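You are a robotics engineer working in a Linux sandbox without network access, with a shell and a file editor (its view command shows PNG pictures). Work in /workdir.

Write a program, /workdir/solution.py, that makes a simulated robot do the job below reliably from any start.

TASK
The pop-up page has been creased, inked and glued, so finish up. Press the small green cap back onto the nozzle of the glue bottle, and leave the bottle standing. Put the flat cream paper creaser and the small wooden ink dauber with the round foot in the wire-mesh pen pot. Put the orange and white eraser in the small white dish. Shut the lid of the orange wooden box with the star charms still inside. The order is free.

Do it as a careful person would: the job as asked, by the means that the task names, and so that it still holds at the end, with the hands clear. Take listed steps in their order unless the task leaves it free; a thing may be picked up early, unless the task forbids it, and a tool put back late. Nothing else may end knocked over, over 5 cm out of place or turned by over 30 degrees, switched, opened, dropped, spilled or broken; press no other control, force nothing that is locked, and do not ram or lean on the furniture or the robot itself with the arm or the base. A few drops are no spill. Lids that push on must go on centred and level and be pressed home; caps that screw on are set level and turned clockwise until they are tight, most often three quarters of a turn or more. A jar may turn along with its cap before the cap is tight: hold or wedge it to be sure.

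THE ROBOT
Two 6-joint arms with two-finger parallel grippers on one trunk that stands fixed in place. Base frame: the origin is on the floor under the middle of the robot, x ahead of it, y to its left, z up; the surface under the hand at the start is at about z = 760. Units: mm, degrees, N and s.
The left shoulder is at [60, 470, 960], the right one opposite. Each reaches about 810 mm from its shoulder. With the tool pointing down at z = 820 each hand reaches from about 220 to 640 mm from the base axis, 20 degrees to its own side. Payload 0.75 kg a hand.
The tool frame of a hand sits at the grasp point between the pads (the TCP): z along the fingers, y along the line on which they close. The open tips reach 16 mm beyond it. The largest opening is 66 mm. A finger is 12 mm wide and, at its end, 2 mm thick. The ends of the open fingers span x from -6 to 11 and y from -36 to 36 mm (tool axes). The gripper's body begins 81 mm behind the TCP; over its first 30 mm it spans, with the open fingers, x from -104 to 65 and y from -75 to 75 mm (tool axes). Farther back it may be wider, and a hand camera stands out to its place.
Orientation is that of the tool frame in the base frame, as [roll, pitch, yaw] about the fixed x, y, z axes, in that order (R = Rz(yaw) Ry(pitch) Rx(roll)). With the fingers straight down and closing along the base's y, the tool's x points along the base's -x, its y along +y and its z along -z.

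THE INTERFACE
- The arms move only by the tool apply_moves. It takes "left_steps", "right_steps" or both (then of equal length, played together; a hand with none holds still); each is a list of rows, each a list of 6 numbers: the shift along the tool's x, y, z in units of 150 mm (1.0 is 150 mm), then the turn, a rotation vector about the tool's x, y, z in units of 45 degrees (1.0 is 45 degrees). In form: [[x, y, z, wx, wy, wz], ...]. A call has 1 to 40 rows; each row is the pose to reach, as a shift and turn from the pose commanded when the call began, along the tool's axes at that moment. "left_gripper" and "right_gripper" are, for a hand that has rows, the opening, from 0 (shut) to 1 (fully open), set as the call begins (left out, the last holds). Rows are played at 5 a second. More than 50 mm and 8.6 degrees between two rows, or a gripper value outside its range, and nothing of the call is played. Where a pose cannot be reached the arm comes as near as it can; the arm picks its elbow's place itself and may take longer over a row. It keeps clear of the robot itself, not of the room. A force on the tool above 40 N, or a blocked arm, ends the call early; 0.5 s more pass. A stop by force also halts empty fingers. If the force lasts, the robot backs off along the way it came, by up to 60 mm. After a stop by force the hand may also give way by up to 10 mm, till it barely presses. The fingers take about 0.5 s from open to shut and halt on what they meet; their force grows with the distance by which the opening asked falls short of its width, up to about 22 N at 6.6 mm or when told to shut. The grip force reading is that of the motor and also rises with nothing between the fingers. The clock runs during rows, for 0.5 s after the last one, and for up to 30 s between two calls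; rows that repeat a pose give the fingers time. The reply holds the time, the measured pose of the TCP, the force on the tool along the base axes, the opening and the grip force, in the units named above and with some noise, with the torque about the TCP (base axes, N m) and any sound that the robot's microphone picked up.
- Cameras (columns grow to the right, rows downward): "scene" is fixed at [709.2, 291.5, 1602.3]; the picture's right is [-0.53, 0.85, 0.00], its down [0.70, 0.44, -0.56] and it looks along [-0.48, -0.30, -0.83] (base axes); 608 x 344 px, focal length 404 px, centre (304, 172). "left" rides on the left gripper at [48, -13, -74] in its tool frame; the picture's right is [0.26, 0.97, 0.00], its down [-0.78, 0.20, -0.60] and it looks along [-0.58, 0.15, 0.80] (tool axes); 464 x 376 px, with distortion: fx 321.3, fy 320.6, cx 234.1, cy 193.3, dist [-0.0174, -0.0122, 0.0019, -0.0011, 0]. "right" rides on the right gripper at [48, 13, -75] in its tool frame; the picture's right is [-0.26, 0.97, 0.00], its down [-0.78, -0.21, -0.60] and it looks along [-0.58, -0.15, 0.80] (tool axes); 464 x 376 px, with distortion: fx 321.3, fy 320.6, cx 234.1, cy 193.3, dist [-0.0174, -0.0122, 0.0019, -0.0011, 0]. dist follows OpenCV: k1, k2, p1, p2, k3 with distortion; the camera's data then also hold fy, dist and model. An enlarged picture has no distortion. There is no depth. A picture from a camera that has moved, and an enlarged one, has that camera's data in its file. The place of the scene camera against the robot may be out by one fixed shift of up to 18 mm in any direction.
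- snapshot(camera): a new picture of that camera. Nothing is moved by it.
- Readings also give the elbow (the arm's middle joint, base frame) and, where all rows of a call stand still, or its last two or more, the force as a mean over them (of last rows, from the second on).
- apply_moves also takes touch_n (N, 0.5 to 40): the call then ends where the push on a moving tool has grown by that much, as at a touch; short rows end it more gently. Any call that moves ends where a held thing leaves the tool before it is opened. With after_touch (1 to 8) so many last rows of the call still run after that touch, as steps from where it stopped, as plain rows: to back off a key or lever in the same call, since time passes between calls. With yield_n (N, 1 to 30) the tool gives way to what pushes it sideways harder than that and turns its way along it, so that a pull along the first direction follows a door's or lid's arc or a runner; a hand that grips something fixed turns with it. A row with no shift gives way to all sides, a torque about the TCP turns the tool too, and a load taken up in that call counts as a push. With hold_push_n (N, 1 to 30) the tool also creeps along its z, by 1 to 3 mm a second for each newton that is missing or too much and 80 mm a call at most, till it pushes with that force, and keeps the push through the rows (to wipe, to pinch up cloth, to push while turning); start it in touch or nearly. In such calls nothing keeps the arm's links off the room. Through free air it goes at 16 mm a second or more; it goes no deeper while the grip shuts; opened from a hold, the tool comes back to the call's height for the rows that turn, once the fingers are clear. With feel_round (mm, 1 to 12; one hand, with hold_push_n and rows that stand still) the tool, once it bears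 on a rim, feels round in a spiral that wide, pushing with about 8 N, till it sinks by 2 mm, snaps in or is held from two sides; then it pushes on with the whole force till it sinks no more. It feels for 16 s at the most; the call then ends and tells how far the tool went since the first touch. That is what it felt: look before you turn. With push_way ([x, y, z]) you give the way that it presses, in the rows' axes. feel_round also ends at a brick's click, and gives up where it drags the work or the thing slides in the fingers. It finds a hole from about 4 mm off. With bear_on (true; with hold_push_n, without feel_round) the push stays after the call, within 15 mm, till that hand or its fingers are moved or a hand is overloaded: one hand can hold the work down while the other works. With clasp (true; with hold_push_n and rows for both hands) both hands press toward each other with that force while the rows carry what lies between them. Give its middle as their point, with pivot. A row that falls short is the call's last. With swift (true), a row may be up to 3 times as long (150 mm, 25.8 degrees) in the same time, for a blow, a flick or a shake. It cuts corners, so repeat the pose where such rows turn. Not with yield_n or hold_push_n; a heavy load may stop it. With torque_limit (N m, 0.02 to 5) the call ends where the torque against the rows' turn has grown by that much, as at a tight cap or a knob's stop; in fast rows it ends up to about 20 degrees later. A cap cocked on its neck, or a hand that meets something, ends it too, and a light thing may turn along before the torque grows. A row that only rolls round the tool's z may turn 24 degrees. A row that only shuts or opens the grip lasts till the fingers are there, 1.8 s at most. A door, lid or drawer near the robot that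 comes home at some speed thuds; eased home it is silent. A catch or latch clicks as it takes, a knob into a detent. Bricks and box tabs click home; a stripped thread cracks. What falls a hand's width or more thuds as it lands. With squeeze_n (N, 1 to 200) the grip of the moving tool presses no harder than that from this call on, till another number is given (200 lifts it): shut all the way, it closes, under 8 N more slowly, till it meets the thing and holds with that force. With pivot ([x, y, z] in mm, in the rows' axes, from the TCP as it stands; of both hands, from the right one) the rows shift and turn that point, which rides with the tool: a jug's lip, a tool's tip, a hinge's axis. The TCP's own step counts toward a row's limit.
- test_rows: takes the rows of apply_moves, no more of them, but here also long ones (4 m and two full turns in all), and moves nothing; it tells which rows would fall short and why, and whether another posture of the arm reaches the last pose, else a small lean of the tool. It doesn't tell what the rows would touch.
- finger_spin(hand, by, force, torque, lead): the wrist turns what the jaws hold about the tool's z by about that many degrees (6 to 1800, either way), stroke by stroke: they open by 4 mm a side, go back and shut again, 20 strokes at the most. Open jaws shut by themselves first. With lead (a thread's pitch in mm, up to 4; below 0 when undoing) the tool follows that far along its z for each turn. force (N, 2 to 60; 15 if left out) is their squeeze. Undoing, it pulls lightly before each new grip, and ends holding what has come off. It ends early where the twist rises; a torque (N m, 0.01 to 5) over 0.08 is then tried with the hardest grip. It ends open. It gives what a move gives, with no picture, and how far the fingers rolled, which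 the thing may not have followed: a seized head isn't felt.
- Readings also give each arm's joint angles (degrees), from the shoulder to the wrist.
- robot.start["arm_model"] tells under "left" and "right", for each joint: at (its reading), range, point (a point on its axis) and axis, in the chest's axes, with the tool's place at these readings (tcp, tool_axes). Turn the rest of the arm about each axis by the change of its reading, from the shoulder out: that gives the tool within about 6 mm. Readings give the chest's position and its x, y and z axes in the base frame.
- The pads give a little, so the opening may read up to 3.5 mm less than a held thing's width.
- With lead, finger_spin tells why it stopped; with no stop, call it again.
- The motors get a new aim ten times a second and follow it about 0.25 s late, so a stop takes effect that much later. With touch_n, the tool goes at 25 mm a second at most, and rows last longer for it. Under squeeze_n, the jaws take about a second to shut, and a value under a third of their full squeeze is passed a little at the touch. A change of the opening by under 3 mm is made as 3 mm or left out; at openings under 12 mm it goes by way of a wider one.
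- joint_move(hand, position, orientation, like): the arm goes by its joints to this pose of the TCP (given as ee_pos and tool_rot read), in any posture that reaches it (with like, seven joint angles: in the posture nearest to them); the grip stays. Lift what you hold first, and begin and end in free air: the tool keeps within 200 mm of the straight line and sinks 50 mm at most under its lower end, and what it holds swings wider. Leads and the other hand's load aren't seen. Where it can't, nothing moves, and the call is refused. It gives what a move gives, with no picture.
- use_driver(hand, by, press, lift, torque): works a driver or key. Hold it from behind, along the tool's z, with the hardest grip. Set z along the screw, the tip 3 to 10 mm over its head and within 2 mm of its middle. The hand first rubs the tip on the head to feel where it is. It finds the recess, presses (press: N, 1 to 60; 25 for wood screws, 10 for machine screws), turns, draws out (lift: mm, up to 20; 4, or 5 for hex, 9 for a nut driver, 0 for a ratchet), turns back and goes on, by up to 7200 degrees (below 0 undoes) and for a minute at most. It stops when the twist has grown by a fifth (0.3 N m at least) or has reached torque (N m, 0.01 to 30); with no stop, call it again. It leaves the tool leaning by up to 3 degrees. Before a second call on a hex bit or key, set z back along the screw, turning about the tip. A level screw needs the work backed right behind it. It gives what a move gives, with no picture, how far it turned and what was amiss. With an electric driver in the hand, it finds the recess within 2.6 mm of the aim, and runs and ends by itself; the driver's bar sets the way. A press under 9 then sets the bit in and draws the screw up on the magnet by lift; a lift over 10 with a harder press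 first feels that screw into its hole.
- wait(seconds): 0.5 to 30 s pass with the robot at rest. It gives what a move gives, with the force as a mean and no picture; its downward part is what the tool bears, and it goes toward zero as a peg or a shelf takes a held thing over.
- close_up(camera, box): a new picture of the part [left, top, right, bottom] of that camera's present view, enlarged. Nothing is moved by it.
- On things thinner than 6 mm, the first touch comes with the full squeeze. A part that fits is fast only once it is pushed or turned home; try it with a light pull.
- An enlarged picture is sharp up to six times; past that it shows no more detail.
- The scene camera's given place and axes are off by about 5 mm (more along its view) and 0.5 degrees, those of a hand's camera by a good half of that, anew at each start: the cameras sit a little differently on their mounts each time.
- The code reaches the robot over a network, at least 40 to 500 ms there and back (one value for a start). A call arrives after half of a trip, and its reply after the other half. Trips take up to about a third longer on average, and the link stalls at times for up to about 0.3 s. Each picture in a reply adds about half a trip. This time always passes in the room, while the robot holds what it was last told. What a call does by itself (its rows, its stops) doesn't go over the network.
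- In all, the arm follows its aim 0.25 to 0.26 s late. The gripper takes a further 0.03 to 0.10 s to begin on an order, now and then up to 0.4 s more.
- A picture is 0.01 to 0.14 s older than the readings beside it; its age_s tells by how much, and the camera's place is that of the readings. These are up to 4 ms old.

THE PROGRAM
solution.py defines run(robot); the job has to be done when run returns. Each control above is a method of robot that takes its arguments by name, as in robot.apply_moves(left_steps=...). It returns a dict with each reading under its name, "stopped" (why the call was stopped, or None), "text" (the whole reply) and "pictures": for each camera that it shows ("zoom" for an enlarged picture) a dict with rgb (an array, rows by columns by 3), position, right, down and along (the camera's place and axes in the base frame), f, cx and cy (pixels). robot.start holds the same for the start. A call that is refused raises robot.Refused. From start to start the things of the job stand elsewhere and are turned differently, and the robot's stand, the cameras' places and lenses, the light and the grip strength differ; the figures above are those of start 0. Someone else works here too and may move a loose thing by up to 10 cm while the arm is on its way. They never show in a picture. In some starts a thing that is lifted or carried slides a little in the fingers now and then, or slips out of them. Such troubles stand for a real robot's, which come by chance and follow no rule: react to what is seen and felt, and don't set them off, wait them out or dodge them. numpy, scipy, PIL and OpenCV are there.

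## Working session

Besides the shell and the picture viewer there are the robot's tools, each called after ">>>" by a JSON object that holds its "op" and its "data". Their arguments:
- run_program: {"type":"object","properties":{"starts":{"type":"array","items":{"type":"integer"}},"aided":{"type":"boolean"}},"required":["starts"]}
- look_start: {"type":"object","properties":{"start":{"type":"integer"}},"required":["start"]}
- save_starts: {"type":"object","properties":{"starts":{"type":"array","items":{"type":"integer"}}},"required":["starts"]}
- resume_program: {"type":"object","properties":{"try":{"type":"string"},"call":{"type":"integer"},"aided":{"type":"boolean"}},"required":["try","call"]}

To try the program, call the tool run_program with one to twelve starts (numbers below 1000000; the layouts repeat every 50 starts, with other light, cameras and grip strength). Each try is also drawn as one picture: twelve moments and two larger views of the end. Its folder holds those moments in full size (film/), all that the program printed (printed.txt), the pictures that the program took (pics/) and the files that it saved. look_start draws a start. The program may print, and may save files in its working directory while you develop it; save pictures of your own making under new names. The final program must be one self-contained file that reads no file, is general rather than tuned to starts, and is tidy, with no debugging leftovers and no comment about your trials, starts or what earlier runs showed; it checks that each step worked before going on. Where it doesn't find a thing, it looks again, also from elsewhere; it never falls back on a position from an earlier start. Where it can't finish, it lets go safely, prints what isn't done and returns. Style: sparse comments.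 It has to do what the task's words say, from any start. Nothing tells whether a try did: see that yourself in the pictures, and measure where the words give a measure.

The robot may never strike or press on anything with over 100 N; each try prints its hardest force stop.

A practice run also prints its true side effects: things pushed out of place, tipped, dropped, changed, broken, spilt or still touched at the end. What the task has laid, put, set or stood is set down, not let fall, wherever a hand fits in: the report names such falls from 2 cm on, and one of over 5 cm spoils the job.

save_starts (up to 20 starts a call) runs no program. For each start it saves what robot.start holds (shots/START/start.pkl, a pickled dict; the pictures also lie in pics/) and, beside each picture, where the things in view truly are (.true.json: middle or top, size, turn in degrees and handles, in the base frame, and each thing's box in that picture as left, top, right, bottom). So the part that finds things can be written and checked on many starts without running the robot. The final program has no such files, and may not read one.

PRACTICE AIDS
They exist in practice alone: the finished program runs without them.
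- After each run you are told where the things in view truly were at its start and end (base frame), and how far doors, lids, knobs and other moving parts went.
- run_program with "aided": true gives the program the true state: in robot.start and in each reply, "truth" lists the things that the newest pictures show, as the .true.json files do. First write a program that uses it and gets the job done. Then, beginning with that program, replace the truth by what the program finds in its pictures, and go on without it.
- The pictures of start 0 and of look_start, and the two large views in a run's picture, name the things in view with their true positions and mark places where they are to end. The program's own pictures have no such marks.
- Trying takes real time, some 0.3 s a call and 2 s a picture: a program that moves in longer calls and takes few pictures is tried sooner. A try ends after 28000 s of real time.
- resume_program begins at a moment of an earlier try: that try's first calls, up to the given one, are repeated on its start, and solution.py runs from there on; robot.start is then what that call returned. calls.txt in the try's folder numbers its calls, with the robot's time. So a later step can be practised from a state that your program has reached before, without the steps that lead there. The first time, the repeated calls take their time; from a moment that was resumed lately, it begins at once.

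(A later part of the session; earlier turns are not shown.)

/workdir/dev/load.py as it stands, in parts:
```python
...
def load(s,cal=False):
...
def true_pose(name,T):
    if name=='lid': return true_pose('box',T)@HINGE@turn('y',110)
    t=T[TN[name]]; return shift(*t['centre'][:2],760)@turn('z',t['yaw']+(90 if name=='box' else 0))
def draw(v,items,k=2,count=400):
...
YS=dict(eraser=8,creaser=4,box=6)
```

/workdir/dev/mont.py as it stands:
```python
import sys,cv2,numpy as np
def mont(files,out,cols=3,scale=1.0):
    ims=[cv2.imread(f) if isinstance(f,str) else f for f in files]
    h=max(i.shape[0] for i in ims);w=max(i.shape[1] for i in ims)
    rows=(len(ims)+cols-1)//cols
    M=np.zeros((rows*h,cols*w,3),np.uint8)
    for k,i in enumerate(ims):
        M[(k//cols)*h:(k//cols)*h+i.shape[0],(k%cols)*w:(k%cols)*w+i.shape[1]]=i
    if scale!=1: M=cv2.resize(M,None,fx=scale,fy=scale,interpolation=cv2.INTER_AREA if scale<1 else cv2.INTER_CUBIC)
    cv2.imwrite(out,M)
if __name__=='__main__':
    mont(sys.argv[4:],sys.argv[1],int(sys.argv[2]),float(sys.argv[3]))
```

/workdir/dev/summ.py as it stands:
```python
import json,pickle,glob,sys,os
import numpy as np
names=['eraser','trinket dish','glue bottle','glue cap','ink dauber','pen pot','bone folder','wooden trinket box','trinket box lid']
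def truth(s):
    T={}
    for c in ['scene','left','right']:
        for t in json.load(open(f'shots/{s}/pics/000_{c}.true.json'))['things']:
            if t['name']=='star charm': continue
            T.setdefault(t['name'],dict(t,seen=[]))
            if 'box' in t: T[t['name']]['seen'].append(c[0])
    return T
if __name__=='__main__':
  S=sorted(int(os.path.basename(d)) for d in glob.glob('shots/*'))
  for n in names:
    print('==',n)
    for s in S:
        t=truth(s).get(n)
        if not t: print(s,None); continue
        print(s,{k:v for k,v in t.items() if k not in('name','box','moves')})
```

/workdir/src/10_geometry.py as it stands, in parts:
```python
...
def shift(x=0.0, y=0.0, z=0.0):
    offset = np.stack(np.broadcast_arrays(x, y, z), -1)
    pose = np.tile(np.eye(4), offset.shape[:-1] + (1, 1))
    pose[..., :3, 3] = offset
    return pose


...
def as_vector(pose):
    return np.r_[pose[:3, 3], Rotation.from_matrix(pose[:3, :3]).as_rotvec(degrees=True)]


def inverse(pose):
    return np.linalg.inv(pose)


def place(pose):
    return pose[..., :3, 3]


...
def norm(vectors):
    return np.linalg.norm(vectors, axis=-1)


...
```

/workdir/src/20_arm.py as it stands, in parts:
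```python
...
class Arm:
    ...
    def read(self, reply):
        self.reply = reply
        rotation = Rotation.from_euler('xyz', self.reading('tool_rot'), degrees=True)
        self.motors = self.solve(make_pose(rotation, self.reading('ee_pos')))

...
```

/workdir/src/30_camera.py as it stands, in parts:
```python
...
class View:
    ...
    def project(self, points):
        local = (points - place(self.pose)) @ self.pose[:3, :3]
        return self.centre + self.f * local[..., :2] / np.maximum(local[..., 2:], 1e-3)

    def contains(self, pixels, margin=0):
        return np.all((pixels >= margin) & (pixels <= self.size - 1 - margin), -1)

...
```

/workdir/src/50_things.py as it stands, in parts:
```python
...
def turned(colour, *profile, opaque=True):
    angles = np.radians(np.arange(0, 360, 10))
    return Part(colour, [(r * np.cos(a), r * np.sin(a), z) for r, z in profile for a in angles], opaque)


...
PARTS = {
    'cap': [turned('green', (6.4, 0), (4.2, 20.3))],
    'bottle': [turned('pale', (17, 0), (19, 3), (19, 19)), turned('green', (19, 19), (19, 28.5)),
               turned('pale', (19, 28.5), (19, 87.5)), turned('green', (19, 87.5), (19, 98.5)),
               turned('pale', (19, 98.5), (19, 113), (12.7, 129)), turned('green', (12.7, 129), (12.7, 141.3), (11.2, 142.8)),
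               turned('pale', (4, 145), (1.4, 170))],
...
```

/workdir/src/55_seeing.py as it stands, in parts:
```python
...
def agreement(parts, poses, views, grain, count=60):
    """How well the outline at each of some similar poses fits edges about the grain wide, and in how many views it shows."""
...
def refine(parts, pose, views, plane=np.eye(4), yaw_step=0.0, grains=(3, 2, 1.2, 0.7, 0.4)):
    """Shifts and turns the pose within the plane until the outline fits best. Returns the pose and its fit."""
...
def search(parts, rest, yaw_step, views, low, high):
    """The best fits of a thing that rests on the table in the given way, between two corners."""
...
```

```bash
cd /workdir; cat src/30_camera.py src/40_calibration.py
```

```text
# ---------------------------------------------------------------- pictures

def camera_pose(picture):
    axes = np.transpose([picture['right'], picture['down'], picture['along']])
    return make_pose(Rotation.from_matrix(axes), picture['position'])


def blur(image, sigma):
    return cv2.GaussianBlur(image, (0, 0), sigma)


def masked_blur(image, mask, sigma):
    return blur(image * mask, sigma) / (blur(mask, sigma) + 1e-6)


class View:
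    """A picture without distortion, and the pose of its camera."""

    def __init__(self, picture, camera):
        self.camera, self.rgb = camera, np.asarray(picture['rgb'])
        self.f, self.centre = picture['f'], np.array([picture['cx'], picture['cy']])
        self.size = np.array(self.rgb.shape[1::-1])
        self.pose = self.given_pose = camera_pose(picture)
        self.levels = {}

    def project(self, points):
        local = (points - place(self.pose)) @ self.pose[:3, :3]
        return self.centre + self.f * local[..., :2] / np.maximum(local[..., 2:], 1e-3)

    def contains(self, pixels, margin=0):
        return np.all((pixels >= margin) & (pixels <= self.size - 1 - margin), -1)

    def rays(self, pixels):
        """Directions in the camera's own axes."""
        return unit(np.c_[pixels - self.centre, np.full(len(pixels), self.f)])


class Camera:
    """The scene camera, or the camera of an arm. self.error leads from its given place to its true one."""

    def __init__(self, robot, arm=None):
        self.robot, self.arm, self.name = robot, arm, arm.side if arm else 'scene'
        self.frame = View(robot.start['pictures'][self.name], self)
        self.given_mount = inverse(arm.forward(arm.motors)) @ self.frame.given_pose if arm else None
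        self.error, self.wood = np.eye(4), None

    @property
    def mount(self):
        return self.given_mount @ self.error

    def true_pose(self, view):
        if self.arm is None:
            return view.given_pose @ self.error
        return self.arm.forward(view.motors + self.arm.offsets) @ self.mount

    def present_frame(self):
        """What the whole picture would cover now."""
        self.frame.pose = self.arm.pose @ self.mount if self.arm else self.true_pose(self.frame)
        return self.frame

    def shoot(self, pixel=None, zoom=1.0):
        half = self.frame.size / 2 / zoom
        middle = half if pixel is None else np.clip(pixel, half, self.frame.size - half)
        box = np.clip(np.r_[middle - half, middle + half], 0, np.tile(self.frame.size, 2))
        view = View(self.robot.close_up(camera=self.name, box=box.round(1).tolist())['pictures']['zoom'], self)
        if self.arm:
            view.motors = self.arm.solve(view.given_pose @ inverse(self.given_mount))
        view.pose = self.true_pose(view)
        return view

    def shoot_at(self, point, span):
        """A picture of about the span around the point, or None where that is out of view."""
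        frame = self.present_frame()
        pixel = frame.project(point)
        zoom = frame.size.min() * norm(point - place(frame.pose)) / (frame.f * span)
        return self.shoot(pixel, np.clip(zoom, 1, 6)) if frame.contains(pixel) else None


# ---------------------------------------------------------------- calibration

MAP_CORNER, MAP_SHAPE = np.array([200, -620]), (420, 1240)
FINGER_CORNER = np.array([8.65, 0.0, 15.0])


def from_above(view, height=TABLE):
    """The picture laid on a level plane, a millimetre to a pixel, and where that is sharp enough."""
    x, y = np.meshgrid(*(start + np.arange(n, dtype=np.float32) for start, n in zip(MAP_CORNER, MAP_SHAPE)), indexing='ij')
    points = np.dstack([x, y, np.full_like(x, height)])
    pixels, coarseness = view.project(points).astype(np.float32), norm(points - place(view.pose)) / view.f
    valid = view.contains(pixels) & (coarseness < 2)
    image = view.rgb.astype(np.float32)
    if valid.any() and np.median(coarseness[valid]) < 1:
        image = blur(image, 0.5 / np.median(coarseness[valid]))
    return cv2.remap(image, pixels[..., 0], pixels[..., 1], cv2.INTER_LINEAR), valid


def tint(image):
    """Log red over green, log green over blue, log brightness."""
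    red, green, blue = np.moveaxis(np.log(image + np.float32(4)), -1, 0)
    return np.stack([red - green, green - blue, (red + green + blue) / 3], -1)


def bare_wood(image, valid):
    colour = tint(blur(image, 1.2))
    wood = valid & np.all((colour > [0.03, 0.03, 4.1]) & (colour < [0.45, 0.55, 6]), -1)
    if wood.any():
        wood &= np.all(np.abs(colour - np.median(colour[wood], 0)) < [0.08, 0.1, 0.3], -1)
    return cv2.erode(wood.astype(np.float32), np.ones((5, 5)))


def wood_tint(views):
    images = [from_above(view) for view in views]
    return np.median(tint(np.vstack([image[bare_wood(image, valid) > 0] for image, valid in images])), 0)


def wood_grain(view):
    """The bare wood's grain from above, without its long streaks, and where there is bare wood."""
    image, valid = from_above(view)
    wood = bare_wood(image, valid)
    grain = masked_blur(np.log(image.mean(2) + 10), wood, 0.9)
    grain -= masked_blur(grain, wood, 4)
    grain -= 0.7 * cv2.blur(grain * wood, (25, 1)) / (cv2.blur(wood, (25, 1)) + 1e-6)
    grain /= np.sqrt(masked_blur(grain ** 2, wood, 8) + 4e-6)
    return np.clip(grain, -2.5, 2.5) * wood, wood


def peak_offset(values):
    return 0.5 * (values[2] - values[0]) / (2 * values[1] - values[0] - values[2] + 1e-9)


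def match_grain(view, reference, radius):
    """Pairs of table points: where the view puts a patch of wood, and where the reference has it."""
    grain, wood = wood_grain(view)
    tall, wide, pairs = 32, 48, []
    for i, j in itertools.product(range(0, MAP_SHAPE[0] - tall, tall // 2), range(0, MAP_SHAPE[1] - wide, wide // 2)):
        if wood[i:i + tall, j:j + wide].mean() < 0.7:
            continue
        patch, top, left = grain[i:i + tall, j:j + wide], max(i - radius, 0), max(j - radius, 0)
        window = reference[top:i + tall + radius, left:j + wide + radius]
        fit = cv2.matchTemplate(window, patch, cv2.TM_CCORR) / (patch ** 2).sum()
        k, m = np.unravel_index(fit.argmax(), fit.shape)
        if 0 < k < fit.shape[0] - 1 and 0 < m < fit.shape[1] - 1 and fit[k, m] > 0.25:
            pairs.append([[i, j], [top + k + peak_offset(fit[k - 1:k + 2, m]), left + m + peak_offset(fit[k, m - 1:m + 2])]])
    pairs = np.reshape(pairs, (-1, 2, 2)) + MAP_CORNER + [tall / 2 - 0.5, wide / 2 - 0.5]
    if len(pairs) < 10:
        return None
    agree = cv2.findHomography(pairs[:, 0], pairs[:, 1], cv2.RANSAC, 2.0, maxIters=5000)[1].ravel() > 0
    return np.dstack([pairs, np.full((len(pairs), 2), TABLE)])[agree] if agree.sum() >= 10 else None


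def finger_corners(width):
    return FINGER_CORNER + [[0, -width / 2, 0], [0, width / 2, 0]]


def find_finger_corners(view, width):
    """Pixels of the fingertips' corners that are nearest to each other and to the camera."""
    bright = blur(view.rgb.astype(np.float32).mean(2), 1.0)
    dark = cv2.morphologyEx((bright < 0.45 * np.percentile(bright, 70)).astype(np.uint8), cv2.MORPH_OPEN, np.ones((3, 3)))
    _, parts = cv2.connectedComponents(dark)
    tool, found = view.pose @ inverse(view.camera.mount), []
    for corner in finger_corners(width):
        outward = np.array([0.78, -0.6 * np.sign(corner[1]), 0.6])
        tip, beyond, body = view.project(carry(tool, np.array([corner, corner + outward, corner - 14 * outward])))
        pixels = np.argwhere(dark)[:, ::-1]
        nearest = pixels[norm(pixels - body).argmin()]
        pixels = np.argwhere(parts == parts[nearest[1], nearest[0]])[:, ::-1]
        pixels = pixels[norm(pixels - tip) < 0.14 * view.f]
        found.append(pixels[np.argsort(pixels @ (beyond - tip))[-4:]].mean(0))
    return np.array(found)


def on_plane(pose, rays, height=TABLE):
    directions = rays @ pose[:3, :3].T
    return place(pose) + directions * (height - pose[2, 3]) / directions[:, 2:]


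class Calibration:
    """Finds the joints' offsets and the cameras' true places from the wood grain that all cameras see."""

    SCENE_SPREAD = np.repeat([11.0, 0.5], 3)
    ARM_SPREAD = np.array([2.0, 0.05, 0.05, 4.0, 3.0, 3.0, 3.0, 3.0, 4.0, 0.3, 0.3, 0.3])
    PICTURE_SPREAD = np.repeat([0.5, 0.1], 3)

    def __init__(self, arms, scene_views, hand_views, fingertips):
        self.arms, self.scene_views, self.hand_views, self.fingertips = arms, scene_views, hand_views, fingertips
        self.scene = scene_views[0].camera
        self.errors = np.zeros(6 + 12 * len(arms))

    def solve(self):
        for radius in (75, 20, 6, 3):
            reference = np.zeros(MAP_SHAPE, np.float32)
            for view in self.scene_views:
                grain, wood = wood_grain(view)
                reference = np.where(wood > 0, grain, reference)
            links = []
            for view in self.hand_views:
                pairs = match_grain(view, reference, radius)
                if pairs is not None:
                    links.append((view, carry(inverse(view.pose), pairs[:, 0]), carry(inverse(self.scene_views[0].pose), pairs[:, 1])))
            if not links:
                break
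            self._adjust(links, 1.0 if radius > 10 else 0.35)
        return all(sum(view.camera.arm is arm for view, *_ in links) >= 3 for arm in self.arms)

    def _apply(self, errors):
        self.scene.error = nudge(errors[:6])
        for arm, own in zip(self.arms, errors[6:].reshape(-1, 12)):
            arm.offsets, arm.camera.error = own[:6], nudge(own[6:])

    def _adjust(self, links, noise):
        shared = len(self.errors)
        spread = np.r_[self.SCENE_SPREAD, np.tile(self.ARM_SPREAD, len(self.arms)), np.tile(self.PICTURE_SPREAD, len(links))]

        def misfit(errors):
            self._apply(errors[:shared])
            parts, scene_pose = [], self.scene.true_pose(self.scene_views[0])
            for (view, own_rays, scene_rays), wobble in zip(links, errors[shared:].reshape(-1, 6)):
                camera = view.camera.true_pose(view) @ nudge(wobble)
                points = carry(inverse(camera), on_plane(scene_pose, scene_rays))
                parts.append((points * own_rays[:, 2:] / points[:, 2:] - own_rays)[:, :2].ravel() / noise)
            for view, width, pixels in self.fingertips:
                corners = carry(inverse(view.camera.mount), finger_corners(width))
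                parts.append((view.centre + view.f * corners[:, :2] / corners[:, 2:] - pixels).ravel() / 1.5)
            return np.concatenate(parts)

        errors = np.r_[self.errors, np.zeros(6 * len(links))]
        owner = np.repeat(np.arange(len(links)), [2 * len(rays) for _, rays, _ in links])
        for step in range(6):
            now = misfit(errors)
            slopes = np.zeros((len(now), len(errors)))
            for k in range(shared):
                slopes[:, k] = (misfit(errors + 0.01 * np.eye(len(errors))[k]) - now) / 0.01
            for k in range(6):
                all_at_once = np.r_[np.zeros(shared), np.tile(np.eye(6)[k], len(links))]
                slopes[np.arange(len(owner)), shared + 6 * owner + k] = (misfit(errors + 0.01 * all_at_once) - now)[:len(owner)] / 0.01
            weights = 1 / (1 + (now / max(2, 60 / 3 ** step if noise >= 1 else 0)) ** 2)
            errors -= np.linalg.solve((slopes.T * weights) @ slopes + np.diag(spread ** -2.0),
                                      slopes.T @ (weights * now) + errors / spread ** 2)
        self.errors = errors[:shared]
        self.debug = (now, errors[shared:].reshape(-1, 6), links, np.linalg.inv((slopes.T * weights) @ slopes + np.diag(spread ** -2.0)))
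        self._apply(self.errors)
        for view in self.scene_views + self.hand_views:
            view.pose = view.camera.true_pose(view)
```

```bash
cd /workdir; cat src/50_things.py src/55_seeing.py dev/load.py dev/exp7.py
```

```text
# ---------------------------------------------------------------- things

class Part:
    """A convex piece of a thing, in the thing's own frame, whose origin is the middle of its foot."""

    def __init__(self, colour, points, opaque=True):
        self.colour, self.points, self.opaque = colour, np.array(points, float), opaque


def turned(colour, *profile, opaque=True):
    angles = np.radians(np.arange(0, 360, 10))
    return Part(colour, [(r * np.cos(a), r * np.sin(a), z) for r, z in profile for a in angles], opaque)


def slab(colour, half_outline, bottom, top):
    return Part(colour, [(x, side * y, z) for x, y in half_outline for side in (-1, 1) for z in (bottom, top)])


PARTS = {
    'cap': [turned('green', (6.4, 0), (4.2, 20.3))],
    'bottle': [turned('pale', (17, 0), (19, 3), (19, 19)), turned('green', (19, 19), (19, 28.5)),
               turned('pale', (19, 28.5), (19, 87.5)), turned('green', (19, 87.5), (19, 98.5)),
               turned('pale', (19, 98.5), (19, 113), (12.7, 129)), turned('green', (12.7, 129), (12.7, 141.3), (11.2, 142.8)),
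               turned('pale', (4, 145), (1.4, 170))],
    'dauber': [turned('pale', (15.5, 0), (15.5, 7)), turned('wooden', (16, 7), (16, 15)),
               turned('wooden', (7.5, 15), (11, 50), (9, 70))],
    'pot': [turned('pale', (40, 0), (40, 8)), turned('pale', (40, 92), (40, 98), opaque=False)],
    'dish': [turned('white', (33, 0), (49.5, 23), (49.5, 25))],
    'eraser': [slab('orange', [(-29.5, 11.2), (8.5, 11.2)], 0, 12), slab('white', [(8.5, 10.5), (31, 10.5)], 0, 12)],
    'creaser': [slab('cream', [(-75.5, 0.5), (-60, 6.5), (-35, 9.3), (-5, 10), (67, 10), (73, 7), (75.5, 3)], 1.5, 4.5)],
    'box': [slab('orange', [(-35, 48), (-33, 50), (33, 50), (35, 48)], 0, 28)],
    'lid': [slab('orange', [(-70, 50), (0, 50)], 0, 5)],
}
HINGE = shift(35.5, 0, 28)


def outline(parts, pose, view, count):
    """About so many points along the parts' visible outlines, with their outward directions in the picture."""
    hulls = []
    for part in sorted(parts, key=lambda part: norm(carry(pose, part.points).mean(0) - place(view.pose))):
        pixels = view.project(carry(pose, part.points))
        ring = cv2.convexHull(pixels.astype(np.float32), returnPoints=False).ravel()
        sides = np.roll(pixels[ring], -1, 0) - pixels[ring]
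        hulls.append((part, part.points[ring], pixels[ring], unit(sides[:, ::-1] * [1, -1]), np.r_[0, np.cumsum(norm(sides))]))
    spacing, found = sum(hull[-1][-1] for hull in hulls) / count, []
    for k, (part, corners, _, normals, lengths) in enumerate(hulls):
        marks = np.interp(np.arange(spacing / 2, lengths[-1], spacing), lengths, np.arange(len(lengths)))
        side, along = marks.astype(int), marks[:, None] % 1
        points = corners[side] * (1 - along) + np.roll(corners, -1, 0)[side] * along
        pixels, shown = view.project(carry(pose, points)), np.ones(len(points), bool)
        for nearer, _, its_pixels, its_normals, _ in hulls[:k]:
            if nearer.opaque:
                shown &= np.sum((pixels[:, None] - its_pixels) * its_normals, -1).max(1) > 0.5
        found.append((points[shown], normals[side][shown], np.full(shown.sum(), part.colour)))
    return [np.concatenate(column) for column in zip(*found)]


# ---------------------------------------------------------------- seeing

# Lowest and highest tint of each colour, against the tint of the table's wood.
COLOURS = {
    'green': ([-2.0, -0.3, -2.0], [-0.3, 0.2, 0.1]),
    'orange': ([0.16, 0.15, -1.2], [1.0, 2.0, 0.1]),
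    'white': ([-0.3, -0.32, -0.2], [-0.08, -0.09, 0.7]),
    'cream': ([-0.25, -0.2, 0.0], [-0.08, -0.06, 0.7]),
    'pale': ([-0.25, -0.3, -0.8], [-0.02, -0.03, 0.7]),
    'mesh': ([-0.4, -0.5, -0.8], [0.0, 0.0, 0.7]),
    'wooden': ([-0.06, -0.05, -0.8], [0.2, 0.22, 0.4]),
    'robot': ([-0.33, -0.6, -9.0], [0.05, 0.05, -1.1]),
}


def likeness(tints, colours):
    low, high = np.moveaxis(np.array([COLOURS[colour] for colour in colours], np.float32), 1, 0)
    return np.clip(1 - (np.maximum(low - tints, tints - high) / np.float32([0.05, 0.05, 0.2])).max(-1), 0, 1)


def features(view, level):
    """Tints, and edges as vectors at twice their normal's angle, of the picture shrunk by the level's scale."""
    if level not in view.levels:
        scale = 2 ** (level / 2)
        image = blur(view.rgb.astype(np.float32), 0.7 * scale)
        image = cv2.warpAffine(image, np.eye(2, 3) / scale, tuple((view.size / scale).astype(int).tolist()))
        tints = tint(image) - np.float32(view.camera.wood)
        weighted = tints * np.float32([1.5, 1.2, 1])
        dx, dy = cv2.Sobel(weighted, -1, 1, 0) / 8, cv2.Sobel(weighted, -1, 0, 1) / 8
        xx, yy, xy = (dx * dx).sum(2), (dy * dy).sum(2), (dx * dy).sum(2)
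        strongest = cv2.dilate(xx + yy, np.ones((5, 5))) + 0.018 ** 2
        view.levels[level] = tints, np.dstack([xx - yy, 2 * xy]) / np.sqrt(strongest * (xx + yy + 0.018 ** 2))[..., None]
    return view.levels[level]


def sample(image, pixels, outside):
    return cv2.remap(image, pixels.astype(np.float32), None, cv2.INTER_LINEAR, borderValue=(outside,) * 3)


def agreement(parts, poses, views, grain, count=60):
    """How well the outline at each of some similar poses fits edges about the grain wide, and in how many views it shows."""
    middle = poses[len(poses) // 2]
    centre, total, shown = carry(middle, parts[0].points).mean(0), np.zeros(len(poses)), np.zeros(len(poses))
    for view in views:
        depth = (centre - place(view.pose)) @ view.pose[:3, 2]
        if depth < 50 or not view.contains(view.project(centre), -110 * view.f / depth):
            continue
        level = max(0, int(round(2 * np.log2(grain * view.f / depth))))
        tints, edges = features(view, level)
        points, normals, colours = outline(parts, middle, view, count)
        pixels = view.project(carry(poses, points)) / 2 ** (level / 2)
        inside = sample(tints, pixels - 1.5 * normals, -5)
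        visible = (inside[..., 0] > -3) * (1 - likeness(inside, ['robot']))
        across = np.sum(sample(edges, pixels, 0) * np.c_[normals[:, 0] ** 2 - normals[:, 1] ** 2, 2 * normals.prod(1)], -1)
        total += np.mean(visible * likeness(inside, colours) * across, 1)
        shown += visible.mean(1)
    return total / (shown + 0.25), shown


def refine(parts, pose, views, plane=np.eye(4), yaw_step=0.0, grains=(3, 2, 1.2, 0.7, 0.4)):
    """Shifts and turns the pose within the plane until the outline fits best. Returns the pose and its fit."""
    for grain in grains:
        centre = carry(pose, np.vstack([part.points for part in parts])).mean(0)
        frame = shift(*centre - place(plane)) @ plane
        x, y, yaw = grid(np.arange(-3, 4) / 2, np.arange(-3, 4) / 2, np.arange(-2, 3) / 2 if yaw_step else [0])
        poses = frame @ shift(x * grain, y * grain) @ turn('z', yaw * yaw_step * grain / 3) @ inverse(frame) @ pose
        pose = poses[agreement(parts, poses, views, grain, 100)[0].argmax()]
    return pose, agreement(parts, pose[None], views, 1.0, 100)[0][0]


def search(parts, rest, yaw_step, views, low, high):
    """The best fits of a thing that rests on the table in the given way, between two corners."""
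    found, cell = [], 160 if yaw_step else 64
    for yaw in np.arange(0, 360, 2 * yaw_step) if yaw_step else [0]:
        for left, near in itertools.product(np.arange(low[1], high[1], cell), np.arange(low[0], high[0], cell)):
            x, y = grid(near + np.arange(0, cell + 1, 4), left + np.arange(0, cell + 1, 4))
            poses = shift(x, y, TABLE) @ (turn('z', yaw) @ rest)
            fit, shown = agreement(parts, poses, views, 3, 20 if yaw_step else 40)
            fit *= shown / (shown + 0.7) * (x <= high[0]) * (y <= high[1])
            found.append((fit.max(), poses[fit.argmax()]))
    found.sort(key=lambda pair: -pair[0])
    return [refine(parts, pose, views, yaw_step=yaw_step) for _, pose in found[:6]]


import sys,pickle,glob,time,os,types
sys.path.insert(0,'/workdir/dev')
exec(''.join(open(f).read() for f in sorted(glob.glob('/workdir/src/*.py'))))
np.set_printoptions(suppress=True, precision=1, linewidth=190)
LOGS={int(p.split('start')[1].split('/')[0]):p for p in sorted(glob.glob('/workdir/runs/009_*/log.pkl')+glob.glob('/workdir/runs/01[12]_*/log.pkl'))}
def mkview(d,cam):
    v=View.__new__(View); v.__dict__.update(d); v.pose=v.given_pose; v.camera=cam; v.levels={}
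    if cam.arm: v.motors=cam.arm.solve(v.given_pose@inverse(cam.given_mount))
    return v
def load(s,cal=False):
    L=pickle.load(open(LOGS[s],'rb')); robot=types.SimpleNamespace(start=L['start'])
    arms=[Arm(robot,k) for k in('left','right')]; A=dict(left=arms[0].camera,right=arms[1].camera,low=arms[1].camera); sc=Camera(robot)
    scene=[mkview(d,sc) for d in L['scene']]
    hand=[mkview(d,A[k]) for k,d in L['hand'] if k!='low']; low=[mkview(d,A[k]) for k,d in L['hand'] if k=='low']
    tips=[(mkview(d,A[k]),float(w)) for k,w,d in L['tips']]
    tips=[(v,w,find_finger_corners(v,w)) for v,w in tips]
    if cal:
        C=Calibration(arms,scene,hand+low,tips); C._apply(pickle.load(open('/workdir/dev/cal_%d.pkl'%s,'rb'))[0])
        for v in scene+hand+low: v.pose=v.camera.true_pose(v)
        f='/workdir/dev/wood_%d.pkl'%s
        if not os.path.exists(f): pickle.dump([wood_tint([v for v in scene[1:]+hand if v.camera is c]) for c in (sc,A['left'],A['right'])],open(f,'wb'))
        sc.wood,A['left'].wood,A['right'].wood=pickle.load(open(f,'rb'))
    return L,arms,scene,hand,low,tips
TN={'eraser':'eraser','dish':'trinket dish','bottle':'glue bottle','cap':'glue cap','dauber':'ink dauber','pot':'pen pot','creaser':'bone folder','box':'wooden trinket box'}
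def true_pose(name,T):
    if name=='lid': return true_pose('box',T)@HINGE@turn('y',110)
    t=T[TN[name]]; return shift(*t['centre'][:2],760)@turn('z',t['yaw']+(90 if name=='box' else 0))
def draw(v,items,k=2,count=400):
    im=cv2.resize(np.ascontiguousarray(v.rgb[...,::-1]),None,fx=k,fy=k,interpolation=cv2.INTER_CUBIC)
    for parts,pose in items:
        if ((place(pose)-place(v.pose))@v.pose[:3,2])<30: continue
        P,N,C=outline(parts,pose,v,count)
        for u in (v.project(carry(pose,P))+0.5)*k-0.5:
            if np.abs(u).max()<5000: cv2.circle(im,tuple(int(x) for x in (u*4).round()),4,(0,0,255),-1,cv2.LINE_AA,2)
    return im

from summ import truth
YS=dict(eraser=8,creaser=4,box=6)
import pickle
def survey(robot):
    arms = [Arm(robot, s) for s in ('left', 'right')]
    for a in arms: a.anchor(); a.follow([a.solve(shift(240, a.sign*470, 1080) @ aim(0, 0))])
    cam = Camera(robot); scene=[]; hand=[]; tips=[]
    x, y = grid(np.arange(250, 570, 20), np.arange(-370, 470, 20))
    px = cam.frame.project(np.c_[x, y, 0*x+TABLE]); px = px[cam.frame.contains(px)]
    half = cam.frame.size/2/3
    while len(px) > 8:
        cand = np.c_[tuple(grid(np.linspace(half[0], cam.frame.size[0]-half[0], 25), np.linspace(half[1], cam.frame.size[1]-half[1], 25)))]
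        inside = np.all(np.abs(px[None]-cand[:,None]) < half-2, -1)
        k = inside.sum(1).argmax()
        scene.append(cam.shoot(cand[k], 3)); px = px[~inside[k]]
    for a in arms:
        s = a.sign
        for i,(x, y, z, h, t) in enumerate([(300,380,1010,0,-10),(260,230,1020,0,-5),(270,70,1020,-10,0),(400,200,1000,-80,0),(430,300,1000,-140,-10),(330,130,1000,30,-20),(360,330,990,-40,15)]):
            a.follow([a.solve(shift(x, s*y, z) @ aim(s*h, t))]); hand.append(a.camera.shoot())
            if i == 0:
                a.grip(46); v = a.camera.shoot([234,150], 2); tips.append((v, a.width, find_finger_corners(v, a.width))); a.grip(66)
        a.follow([a.solve(shift(240, a.sign*470, 1080) @ aim(0, 0))])
    C = Calibration(arms, scene, hand, tips); print(C.solve(), C.errors.round(1))
    return arms, cam
def run(robot):
    arms, cam = survey(robot); log = []
    T = {t['name']: t for t in robot.start['truth']}
    for name, z, span in [('eraser',766,80),('trinket dish',773,130),('glue bottle',845,190),('glue bottle',910,60),('glue cap',770,40),('wooden trinket box',800,150),('pen pot',809,150),('ink dauber',795,90),('bone folder',763,170)]:
        p = np.r_[T[name]['centre'][:2], z]; a = arms[0] if p[1] > 30 else arms[1]
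        for slant, side in ((0, 0), (58 if z < 900 else 72, 25)):
            h = np.degrees(np.arctan2(*(p - a.shoulder)[1::-1])) + a.sign*side
            R = aim(h, slant - 26); d = R[:3,:3] @ np.array([-0.44, 0, 0.9]); tcp = p - d * (max(975, z) - z) / -d[2] - R[:3,:3] @ [0,0,0]
            tcp = tcp + R[:3,:3] @ [-25,0,0]
            q = a.solve(shift(*tcp) @ R)
            while a.leeway(q) < 0 and slant < 80:
                slant += 10; R = aim(h, slant - 26); d = R[:3,:3] @ np.array([-0.44, 0, 0.9]); tcp = p - d * (975 - z) / -d[2] + R[:3,:3] @ [-25,0,0]; q = a.solve(shift(*tcp) @ R)
            if a.leeway(q) < 0 or tcp[0] < 150: print('skip', name); continue
            a.follow([a.solve(shift(z=40)@a.pose) if a.leeway(a.solve(shift(z=40)@a.pose))>0 else a.joints, q]); v = a.camera.shoot_at(p, span)
            if v: log.append((name, T[name], {k: x for k, x in v.__dict__.items() if k != 'camera'}))
        a.follow([a.solve(shift(240, a.sign*470, 1080) @ aim(0, 0))])
    pickle.dump(log, open('log.pkl', 'wb'))
```

```bash
cd /workdir; cat dev/det1.py dev/gauge.py dev/shape3.py dev/summ.py; ls runs/013_start1 runs/013_start1/pics | head -80
```

```text
exec(open('/workdir/dev/load.py').read())
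for s in map(int,sys.argv[1:]):
    L,arms,scene,hand,low,tips=load(s,True); T=truth(s); R={}
    for key,V in (('scene',scene[1:]),('left',[v for v in hand if v.camera.name=='left']),('right',[v for v in hand if v.camera.name=='right']),('all',scene[1:]+hand)):
        o=[]
        for n in TN:
            p0=true_pose(n,T); p,f=refine(PARTS[n],p0,V,yaw_step=YS.get(n,0),grains=(4,3,3,2,1.2,.7,.4))
            o.append('%s %5.1f %5.1f %.2f'%(n[:3],*(place(p)-place(p0))[:2],f) if f>0.2 else n[:3]+' '*17)
        print(s,key[0],' |'.join(o))
exec(open('/workdir/dev/load.py').read())
for s in map(int,sys.argv[1:]):
    L,arms,scene,hand,low,tips=load(s,True); T=truth(s); V=scene[1:]+hand; A=[];B=[];F=[]; N=['eraser','dish','bottle','cap','creaser']
    for n in N:
        p0=true_pose(n,T); p,f=max([refine(PARTS[n],shift(x,y)@p0,V,yaw_step=YS.get(n,0)) for x,y in[(0,0),(6,0),(-6,0),(0,6),(0,-6)]],key=lambda r:r[1]); A.append(place(p0)); B.append(place(p)); F.append(f)
    A,B=np.array(A),np.array(B); G=lambda x:shift(x[0]+400,x[1])@turn('z',x[2])@shift(-400)
    r=least_squares(lambda x:(carry(G(x),A)-B)[:,:2].ravel(),np.zeros(3),loss='soft_l1',f_scale=.5)
    print(s,r.x,'res',r.fun,np.array(F)*10); pickle.dump(G(r.x),open('dev/gauge_%d.pkl'%s,'wb'))
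exec(open('/workdir/dev/load.py').read())
from mont import mont
ims=[]
for k,zs,rs in (('pot',np.arange(-4,110),np.arange(30,48,.5)),('dauber',np.arange(-4,80),np.arange(2,20,.5))):
  S=np.zeros((len(zs),len(rs)))
  for s in (0,1,2,5,6,7,9,11):
    L,arms,scene,hand,low,tips=load(s,True); T=truth(s); pose=pickle.load(open('dev/gauge_%d.pkl'%s,'rb'))@true_pose(k,T)
    for v in scene[1:]+hand:
        if not v.contains(v.project(place(pose)+[0,0,40]),30) or norm(place(pose)-place(v.pose))/v.f>1.25: continue
        t,e=features(v,0); a=np.radians(np.arange(0,360,6))
        P=lambda a:np.stack(np.broadcast_arrays(rs[None,:,None]*np.cos(a),rs[None,:,None]*np.sin(a),zs[:,None,None]*1.),-1).reshape(-1,len(a),3)
        u=v.project(carry(pose,P(a))); d=unit(v.project(carry(pose,P(a+.01)))-u); n=d[...,::-1]*[1,-1]
        S+=(sample(e,u,0)*np.stack([n[...,0]**2-n[...,1]**2,2*n.prod(-1)],-1)).sum(-1).mean(1).reshape(S.shape)
  S/=S.max(); from scipy.ndimage import maximum_filter
  print(k,[(float(rs[j]),int(zs[i]),round(S[i,j],2)) for i,j in np.argwhere((S==maximum_filter(S,3))&(S>.5))])
  ims.append(cv2.resize(cv2.applyColorMap((S.clip(0,1)*255).astype(np.uint8).T,cv2.COLORMAP_JET),None,fx=8,fy=4,interpolation=0))
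mont(ims,'dev/m.png',1,1.0)
import json,pickle,glob,sys,os
import numpy as np
names=['eraser','trinket dish','glue bottle','glue cap','ink dauber','pen pot','bone folder','wooden trinket box','trinket box lid']
def truth(s):
    T={}
    for c in ['scene','left','right']:
        for t in json.load(open(f'shots/{s}/pics/000_{c}.true.json'))['things']:
            if t['name']=='star charm': continue
            T.setdefault(t['name'],dict(t,seen=[]))
            if 'box' in t: T[t['name']]['seen'].append(c[0])
    return T
if __name__=='__main__':
  S=sorted(int(os.path.basename(d)) for d in glob.glob('shots/*'))
  for n in names:
    print('==',n)
    for s in S:
        t=truth(s).get(n)
        if not t: print(s,None); continue
        print(s,{k:v for k,v in t.items() if k not in('name','box','moves')})
runs/013_start1:
calls.txt
film
film.png
log.pkl
pics
printed.txt
solution.py

runs/013_start1/pics:
000_left.json
000_left.png
000_right.json
000_right.png
000_scene.json
000_scene.png
006_zoom.json
006_zoom.png
007_zoom.json
007_zoom.png
008_zoom.json
008_zoom.png
011_zoom.json
011_zoom.png
013_zoom.json
013_zoom.png
017_zoom.json
017_zoom.png
020_zoom.json
020_zoom.png
022_zoom.json
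022_zoom.png
025_zoom.json
025_zoom.png
028_zoom.json
028_zoom.png
030_zoom.json
030_zoom.png
034_zoom.json
034_zoom.png
036_zoom.json
036_zoom.png
040_zoom.json
040_zoom.png
043_zoom.json
043_zoom.png
045_zoom.json
045_zoom.png
048_zoom.json
048_zoom.png
051_zoom.json
051_zoom.png
053_zoom.json
053_zoom.png
058_zoom.json
058_zoom.png
062_zoom.json
062_zoom.png
066_zoom.json
066_zoom.png
068_zoom.json
068_zoom.png
072_zoom.json
072_zoom.png
075_zoom.json
075_zoom.png
079_zoom.json
079_zoom.png
081_zoom.json
081_zoom.png
085_zoom.json
085_zoom.png
088_zoom.json
088_zoom.png
091_zoom.json
091_zoom.png
094_zoom.json
094_zoom.png
098_zoom.json
098_zoom.png
```

View /workdir/start0/pics/000_scene.png

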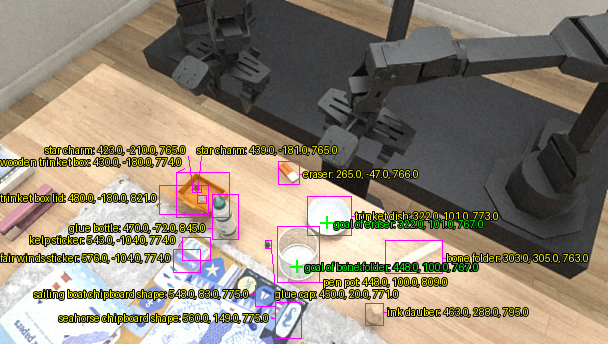

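```bash
cd /workdir; cat > dev/close.py <<'E'
exec(open('/workdir/dev/load.py').read())
from mont import mont
log=pickle.load(open('runs/013_start1/log.pkl','rb'))
ims=[np.ascontiguousarray(d['rgb'][...,::-1]) for n,t,d in log if n in sys.argv[1:]]
mont(ims,'dev/m.png',2,1.4)
E
python dev/close.py 'pen pot' 'ink dauber'
```

```text
(no output)
```

View /workdir/dev/m.png

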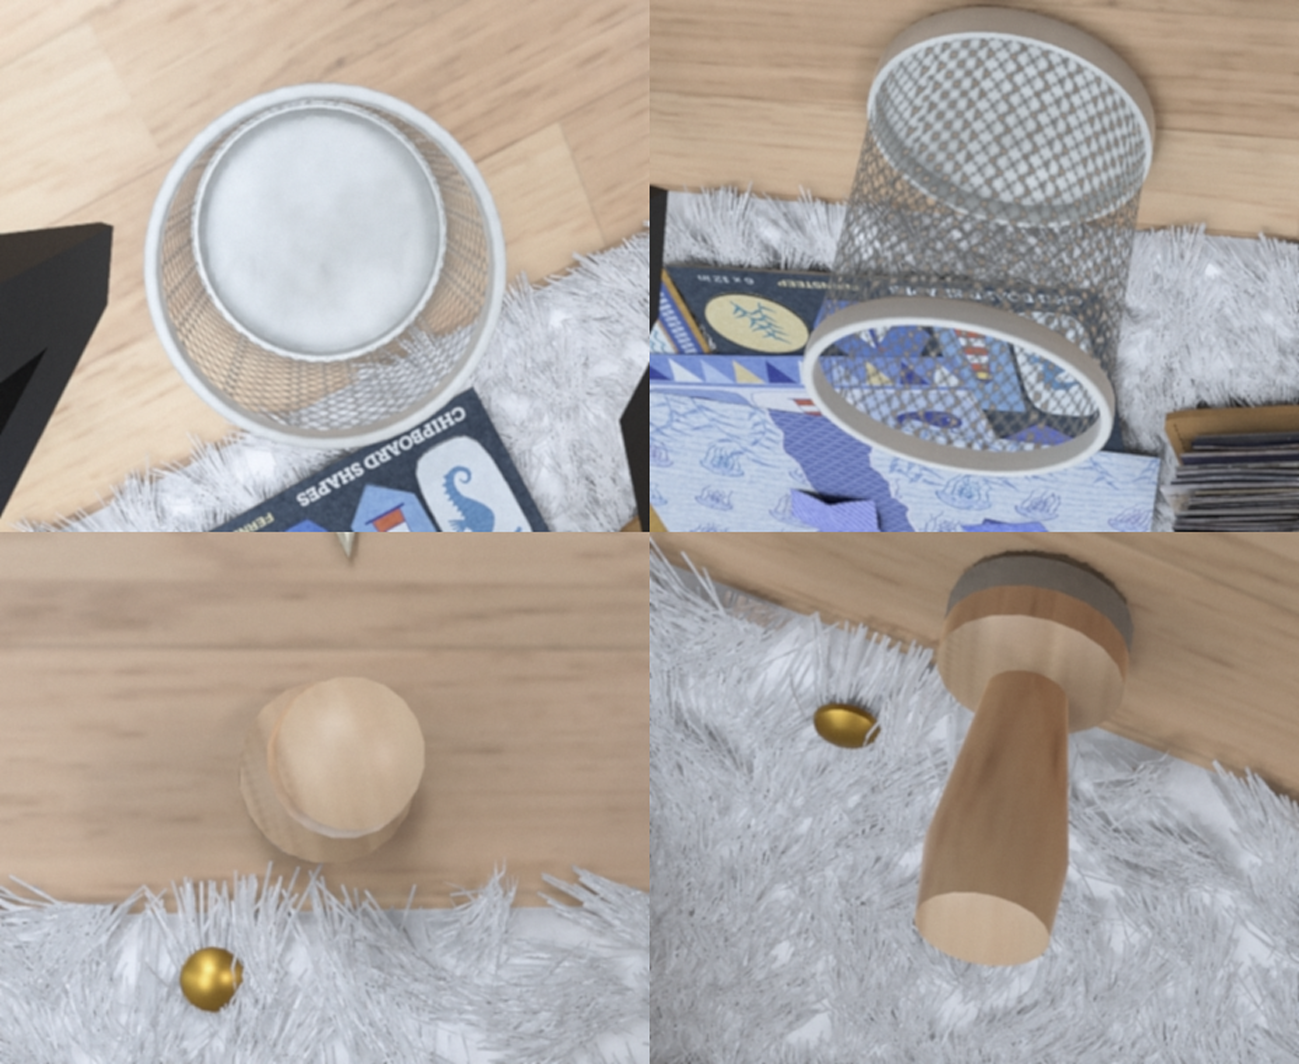

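```bash
cd /workdir; python - <<'E'
import re
p='src/50_things.py'; s=open(p).read()
a=s.index("    'dauber':"); b=s.index("    'dish':")
s=s[:a]+"""    'dauber': [turned('pale', (15.5, 0), (15.5, 6)), turned('wooden', (16, 6), (16, 14)),
               turned('wooden', (6.5, 14), (11.7, 47), (11, 64)), turned('wooden', (11, 64), opaque=False)],
    'pot': [turned('mesh', (41, 0), (41, 10), opaque=False), turned('mesh', (41, 10), opaque=False),
            turned('mesh', (41, 98), opaque=False), turned('mesh', (38, 98), opaque=False)],
"""+s[b:]
open(p,'w').write(s)
E
cat > dev/det2.py <<'E'
exec(open('/workdir/dev/load.py').read())
for s in map(int,sys.argv[2:]):
    L,arms,scene,hand,low,tips=load(s,True); T=truth(s); V=scene[1:]+hand; G=pickle.load(open('dev/gauge_%d.pkl'%s,'rb'))
    for n in sys.argv[1].split(','):
        t0=time.time(); p0=G@true_pose(n,T)
        R=search(PARTS[n],np.eye(4),YS.get(n,0),V,(230,-340),(560,420)); R.sort(key=lambda r:-r[1])
        p,f=R[0]; other=[g for q,g in R if norm(place(q)-place(p))>25]
        d=as_vector(inverse(p0)@p)
        print(s,n,'err',d[[0,1,5]] if n in YS else (place(p)-place(p0))[:2],'fit %.2f next %.2f'%(f,max(other+[0])),'%.1fs'%(time.time()-t0),flush=True)
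E
export OMP_NUM_THREADS=1 OPENBLAS_NUM_THREADS=1; ls dev/gauge_*; (python dev/det2.py eraser,dish,bottle,cap,dauber,pot,creaser,box 0 > /tmp/a.txt & python dev/det2.py eraser,dish,bottle,cap,dauber,pot,creaser,box 1 > /tmp/b.txt; wait); cat /tmp/a.txt /tmp/b.txt
```

```text
dev/gauge_0.pkl
dev/gauge_1.pkl
dev/gauge_10.pkl
dev/gauge_11.pkl
dev/gauge_2.pkl
dev/gauge_3.pkl
dev/gauge_4.pkl
dev/gauge_5.pkl
dev/gauge_6.pkl
dev/gauge_7.pkl
dev/gauge_8.pkl
dev/gauge_9.pkl
0 eraser err [ 0.2  0.  -0.7] fit 0.47 next 0.13 32.1s
0 dish err [0.2 0.1] fit 0.69 next 0.13 3.2s
0 bottle err [-0.1 -1.5] fit 0.40 next 0.07 3.9s
0 cap err [ 1.  -0.3] fit 0.40 next 0.11 3.4s
0 dauber err [ 0.7 -0.4] fit 0.39 next 0.10 3.1s
0 pot err [-0.1 -0.5] fit 0.52 next 0.14 3.6s
0 creaser err [ 5.5 -0.3  0.2] fit 0.56 next 0.00 63.9s
0 box err [ 1.  -1.4  0.9] fit 0.48 next 0.00 44.2s
1 eraser err [ 0.8  0.4 -0.8] fit 0.47 next 0.00 31.8s
1 dish err [0.8 1.4] fit 0.65 next 0.13 3.0s
1 bottle err [ 0.1 -0.1] fit 0.37 next 0.08 3.7s
1 cap err [ 0.6 -0.5] fit 0.36 next 0.06 2.9s
1 dauber err [ 3.2 -0.8] fit 0.38 next 0.09 3.0s
1 pot err [ 1.3 -0.1] fit 0.52 next 0.14 3.5s
1 creaser err [ 3.3  0.4 -0.2] fit 0.57 next 0.31 61.1s
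1 box err [ 0.7 -0.1 -0.4] fit 0.47 next 0.00 42.1s
```

```bash
cd /workdir; cat > dev/det3.py <<'E'
exec(open('/workdir/dev/load.py').read())
from mont import mont
ims=[]; n=sys.argv[1]
for s in map(int,sys.argv[2:]):
    L,arms,scene,hand,low,tips=load(s,True); T=truth(s); V=scene[1:]+hand; G=pickle.load(open('dev/gauge_%d.pkl'%s,'rb'))
    p0=G@true_pose(n,T); p,f=refine(PARTS[n],p0,V,yaw_step=YS.get(n,0)); print(s,as_vector(inverse(p0)@p),f)
    print('  ',100*agreement(PARTS[n],p0@shift(np.arange(-8,9.)),V,1.0,100)[0])
    v=max([v for v in V if v.contains(v.project(place(p)),90)],key=lambda v:v.f/norm(place(p)-place(v.pose)))
    k=3; im=draw(v,[(PARTS[n],p)],k,150); u=(v.project(place(p))*k).astype(int); im=cv2.copyMakeBorder(im,320,320,320,320,0); ims.append(im[u[1]:u[1]+640,u[0]:u[0]+640])
mont(ims,'dev/m.png',2,1.0)
E
export OMP_NUM_THREADS=1 OPENBLAS_NUM_THREADS=1; python dev/det3.py creaser 0 1 2 5
```

```text
0 [ 4.9 -0.2  0.   0.   0.  -0. ] 0.5584358410528267
   [38.5 39.4 40.3 42.  43.3 45.1 47.3 49.8 51.5 52.7 53.2 53.1 53.8 54.1 54.1 53.6 52.9]
1 [ 2.   0.4  0.   0.   0.  -0.3] 0.5719223004505936
   [43.6 45.  46.9 49.4 51.5 53.  53.9 54.5 54.6 54.7 54.6 54.3 54.  53.5 52.6 51.7 51.1]
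2 [ 1.7  0.2  0.   0.   0.  -0.3] 0.5860109304220443
   [43.5 44.6 45.6 47.  49.1 51.5 54.3 56.4 57.2 56.7 57.  57.9 57.7 58.  57.4 56.4 55.8]
5 [-0.9  0.5  0.   0.   0.   0.3] 0.6361192911509517
   [45.9 46.7 47.9 49.2 51.4 54.1 56.4 57.4 56.7 55.8 54.7 53.8 53.  51.6 50.3 49.2 48. ]
```

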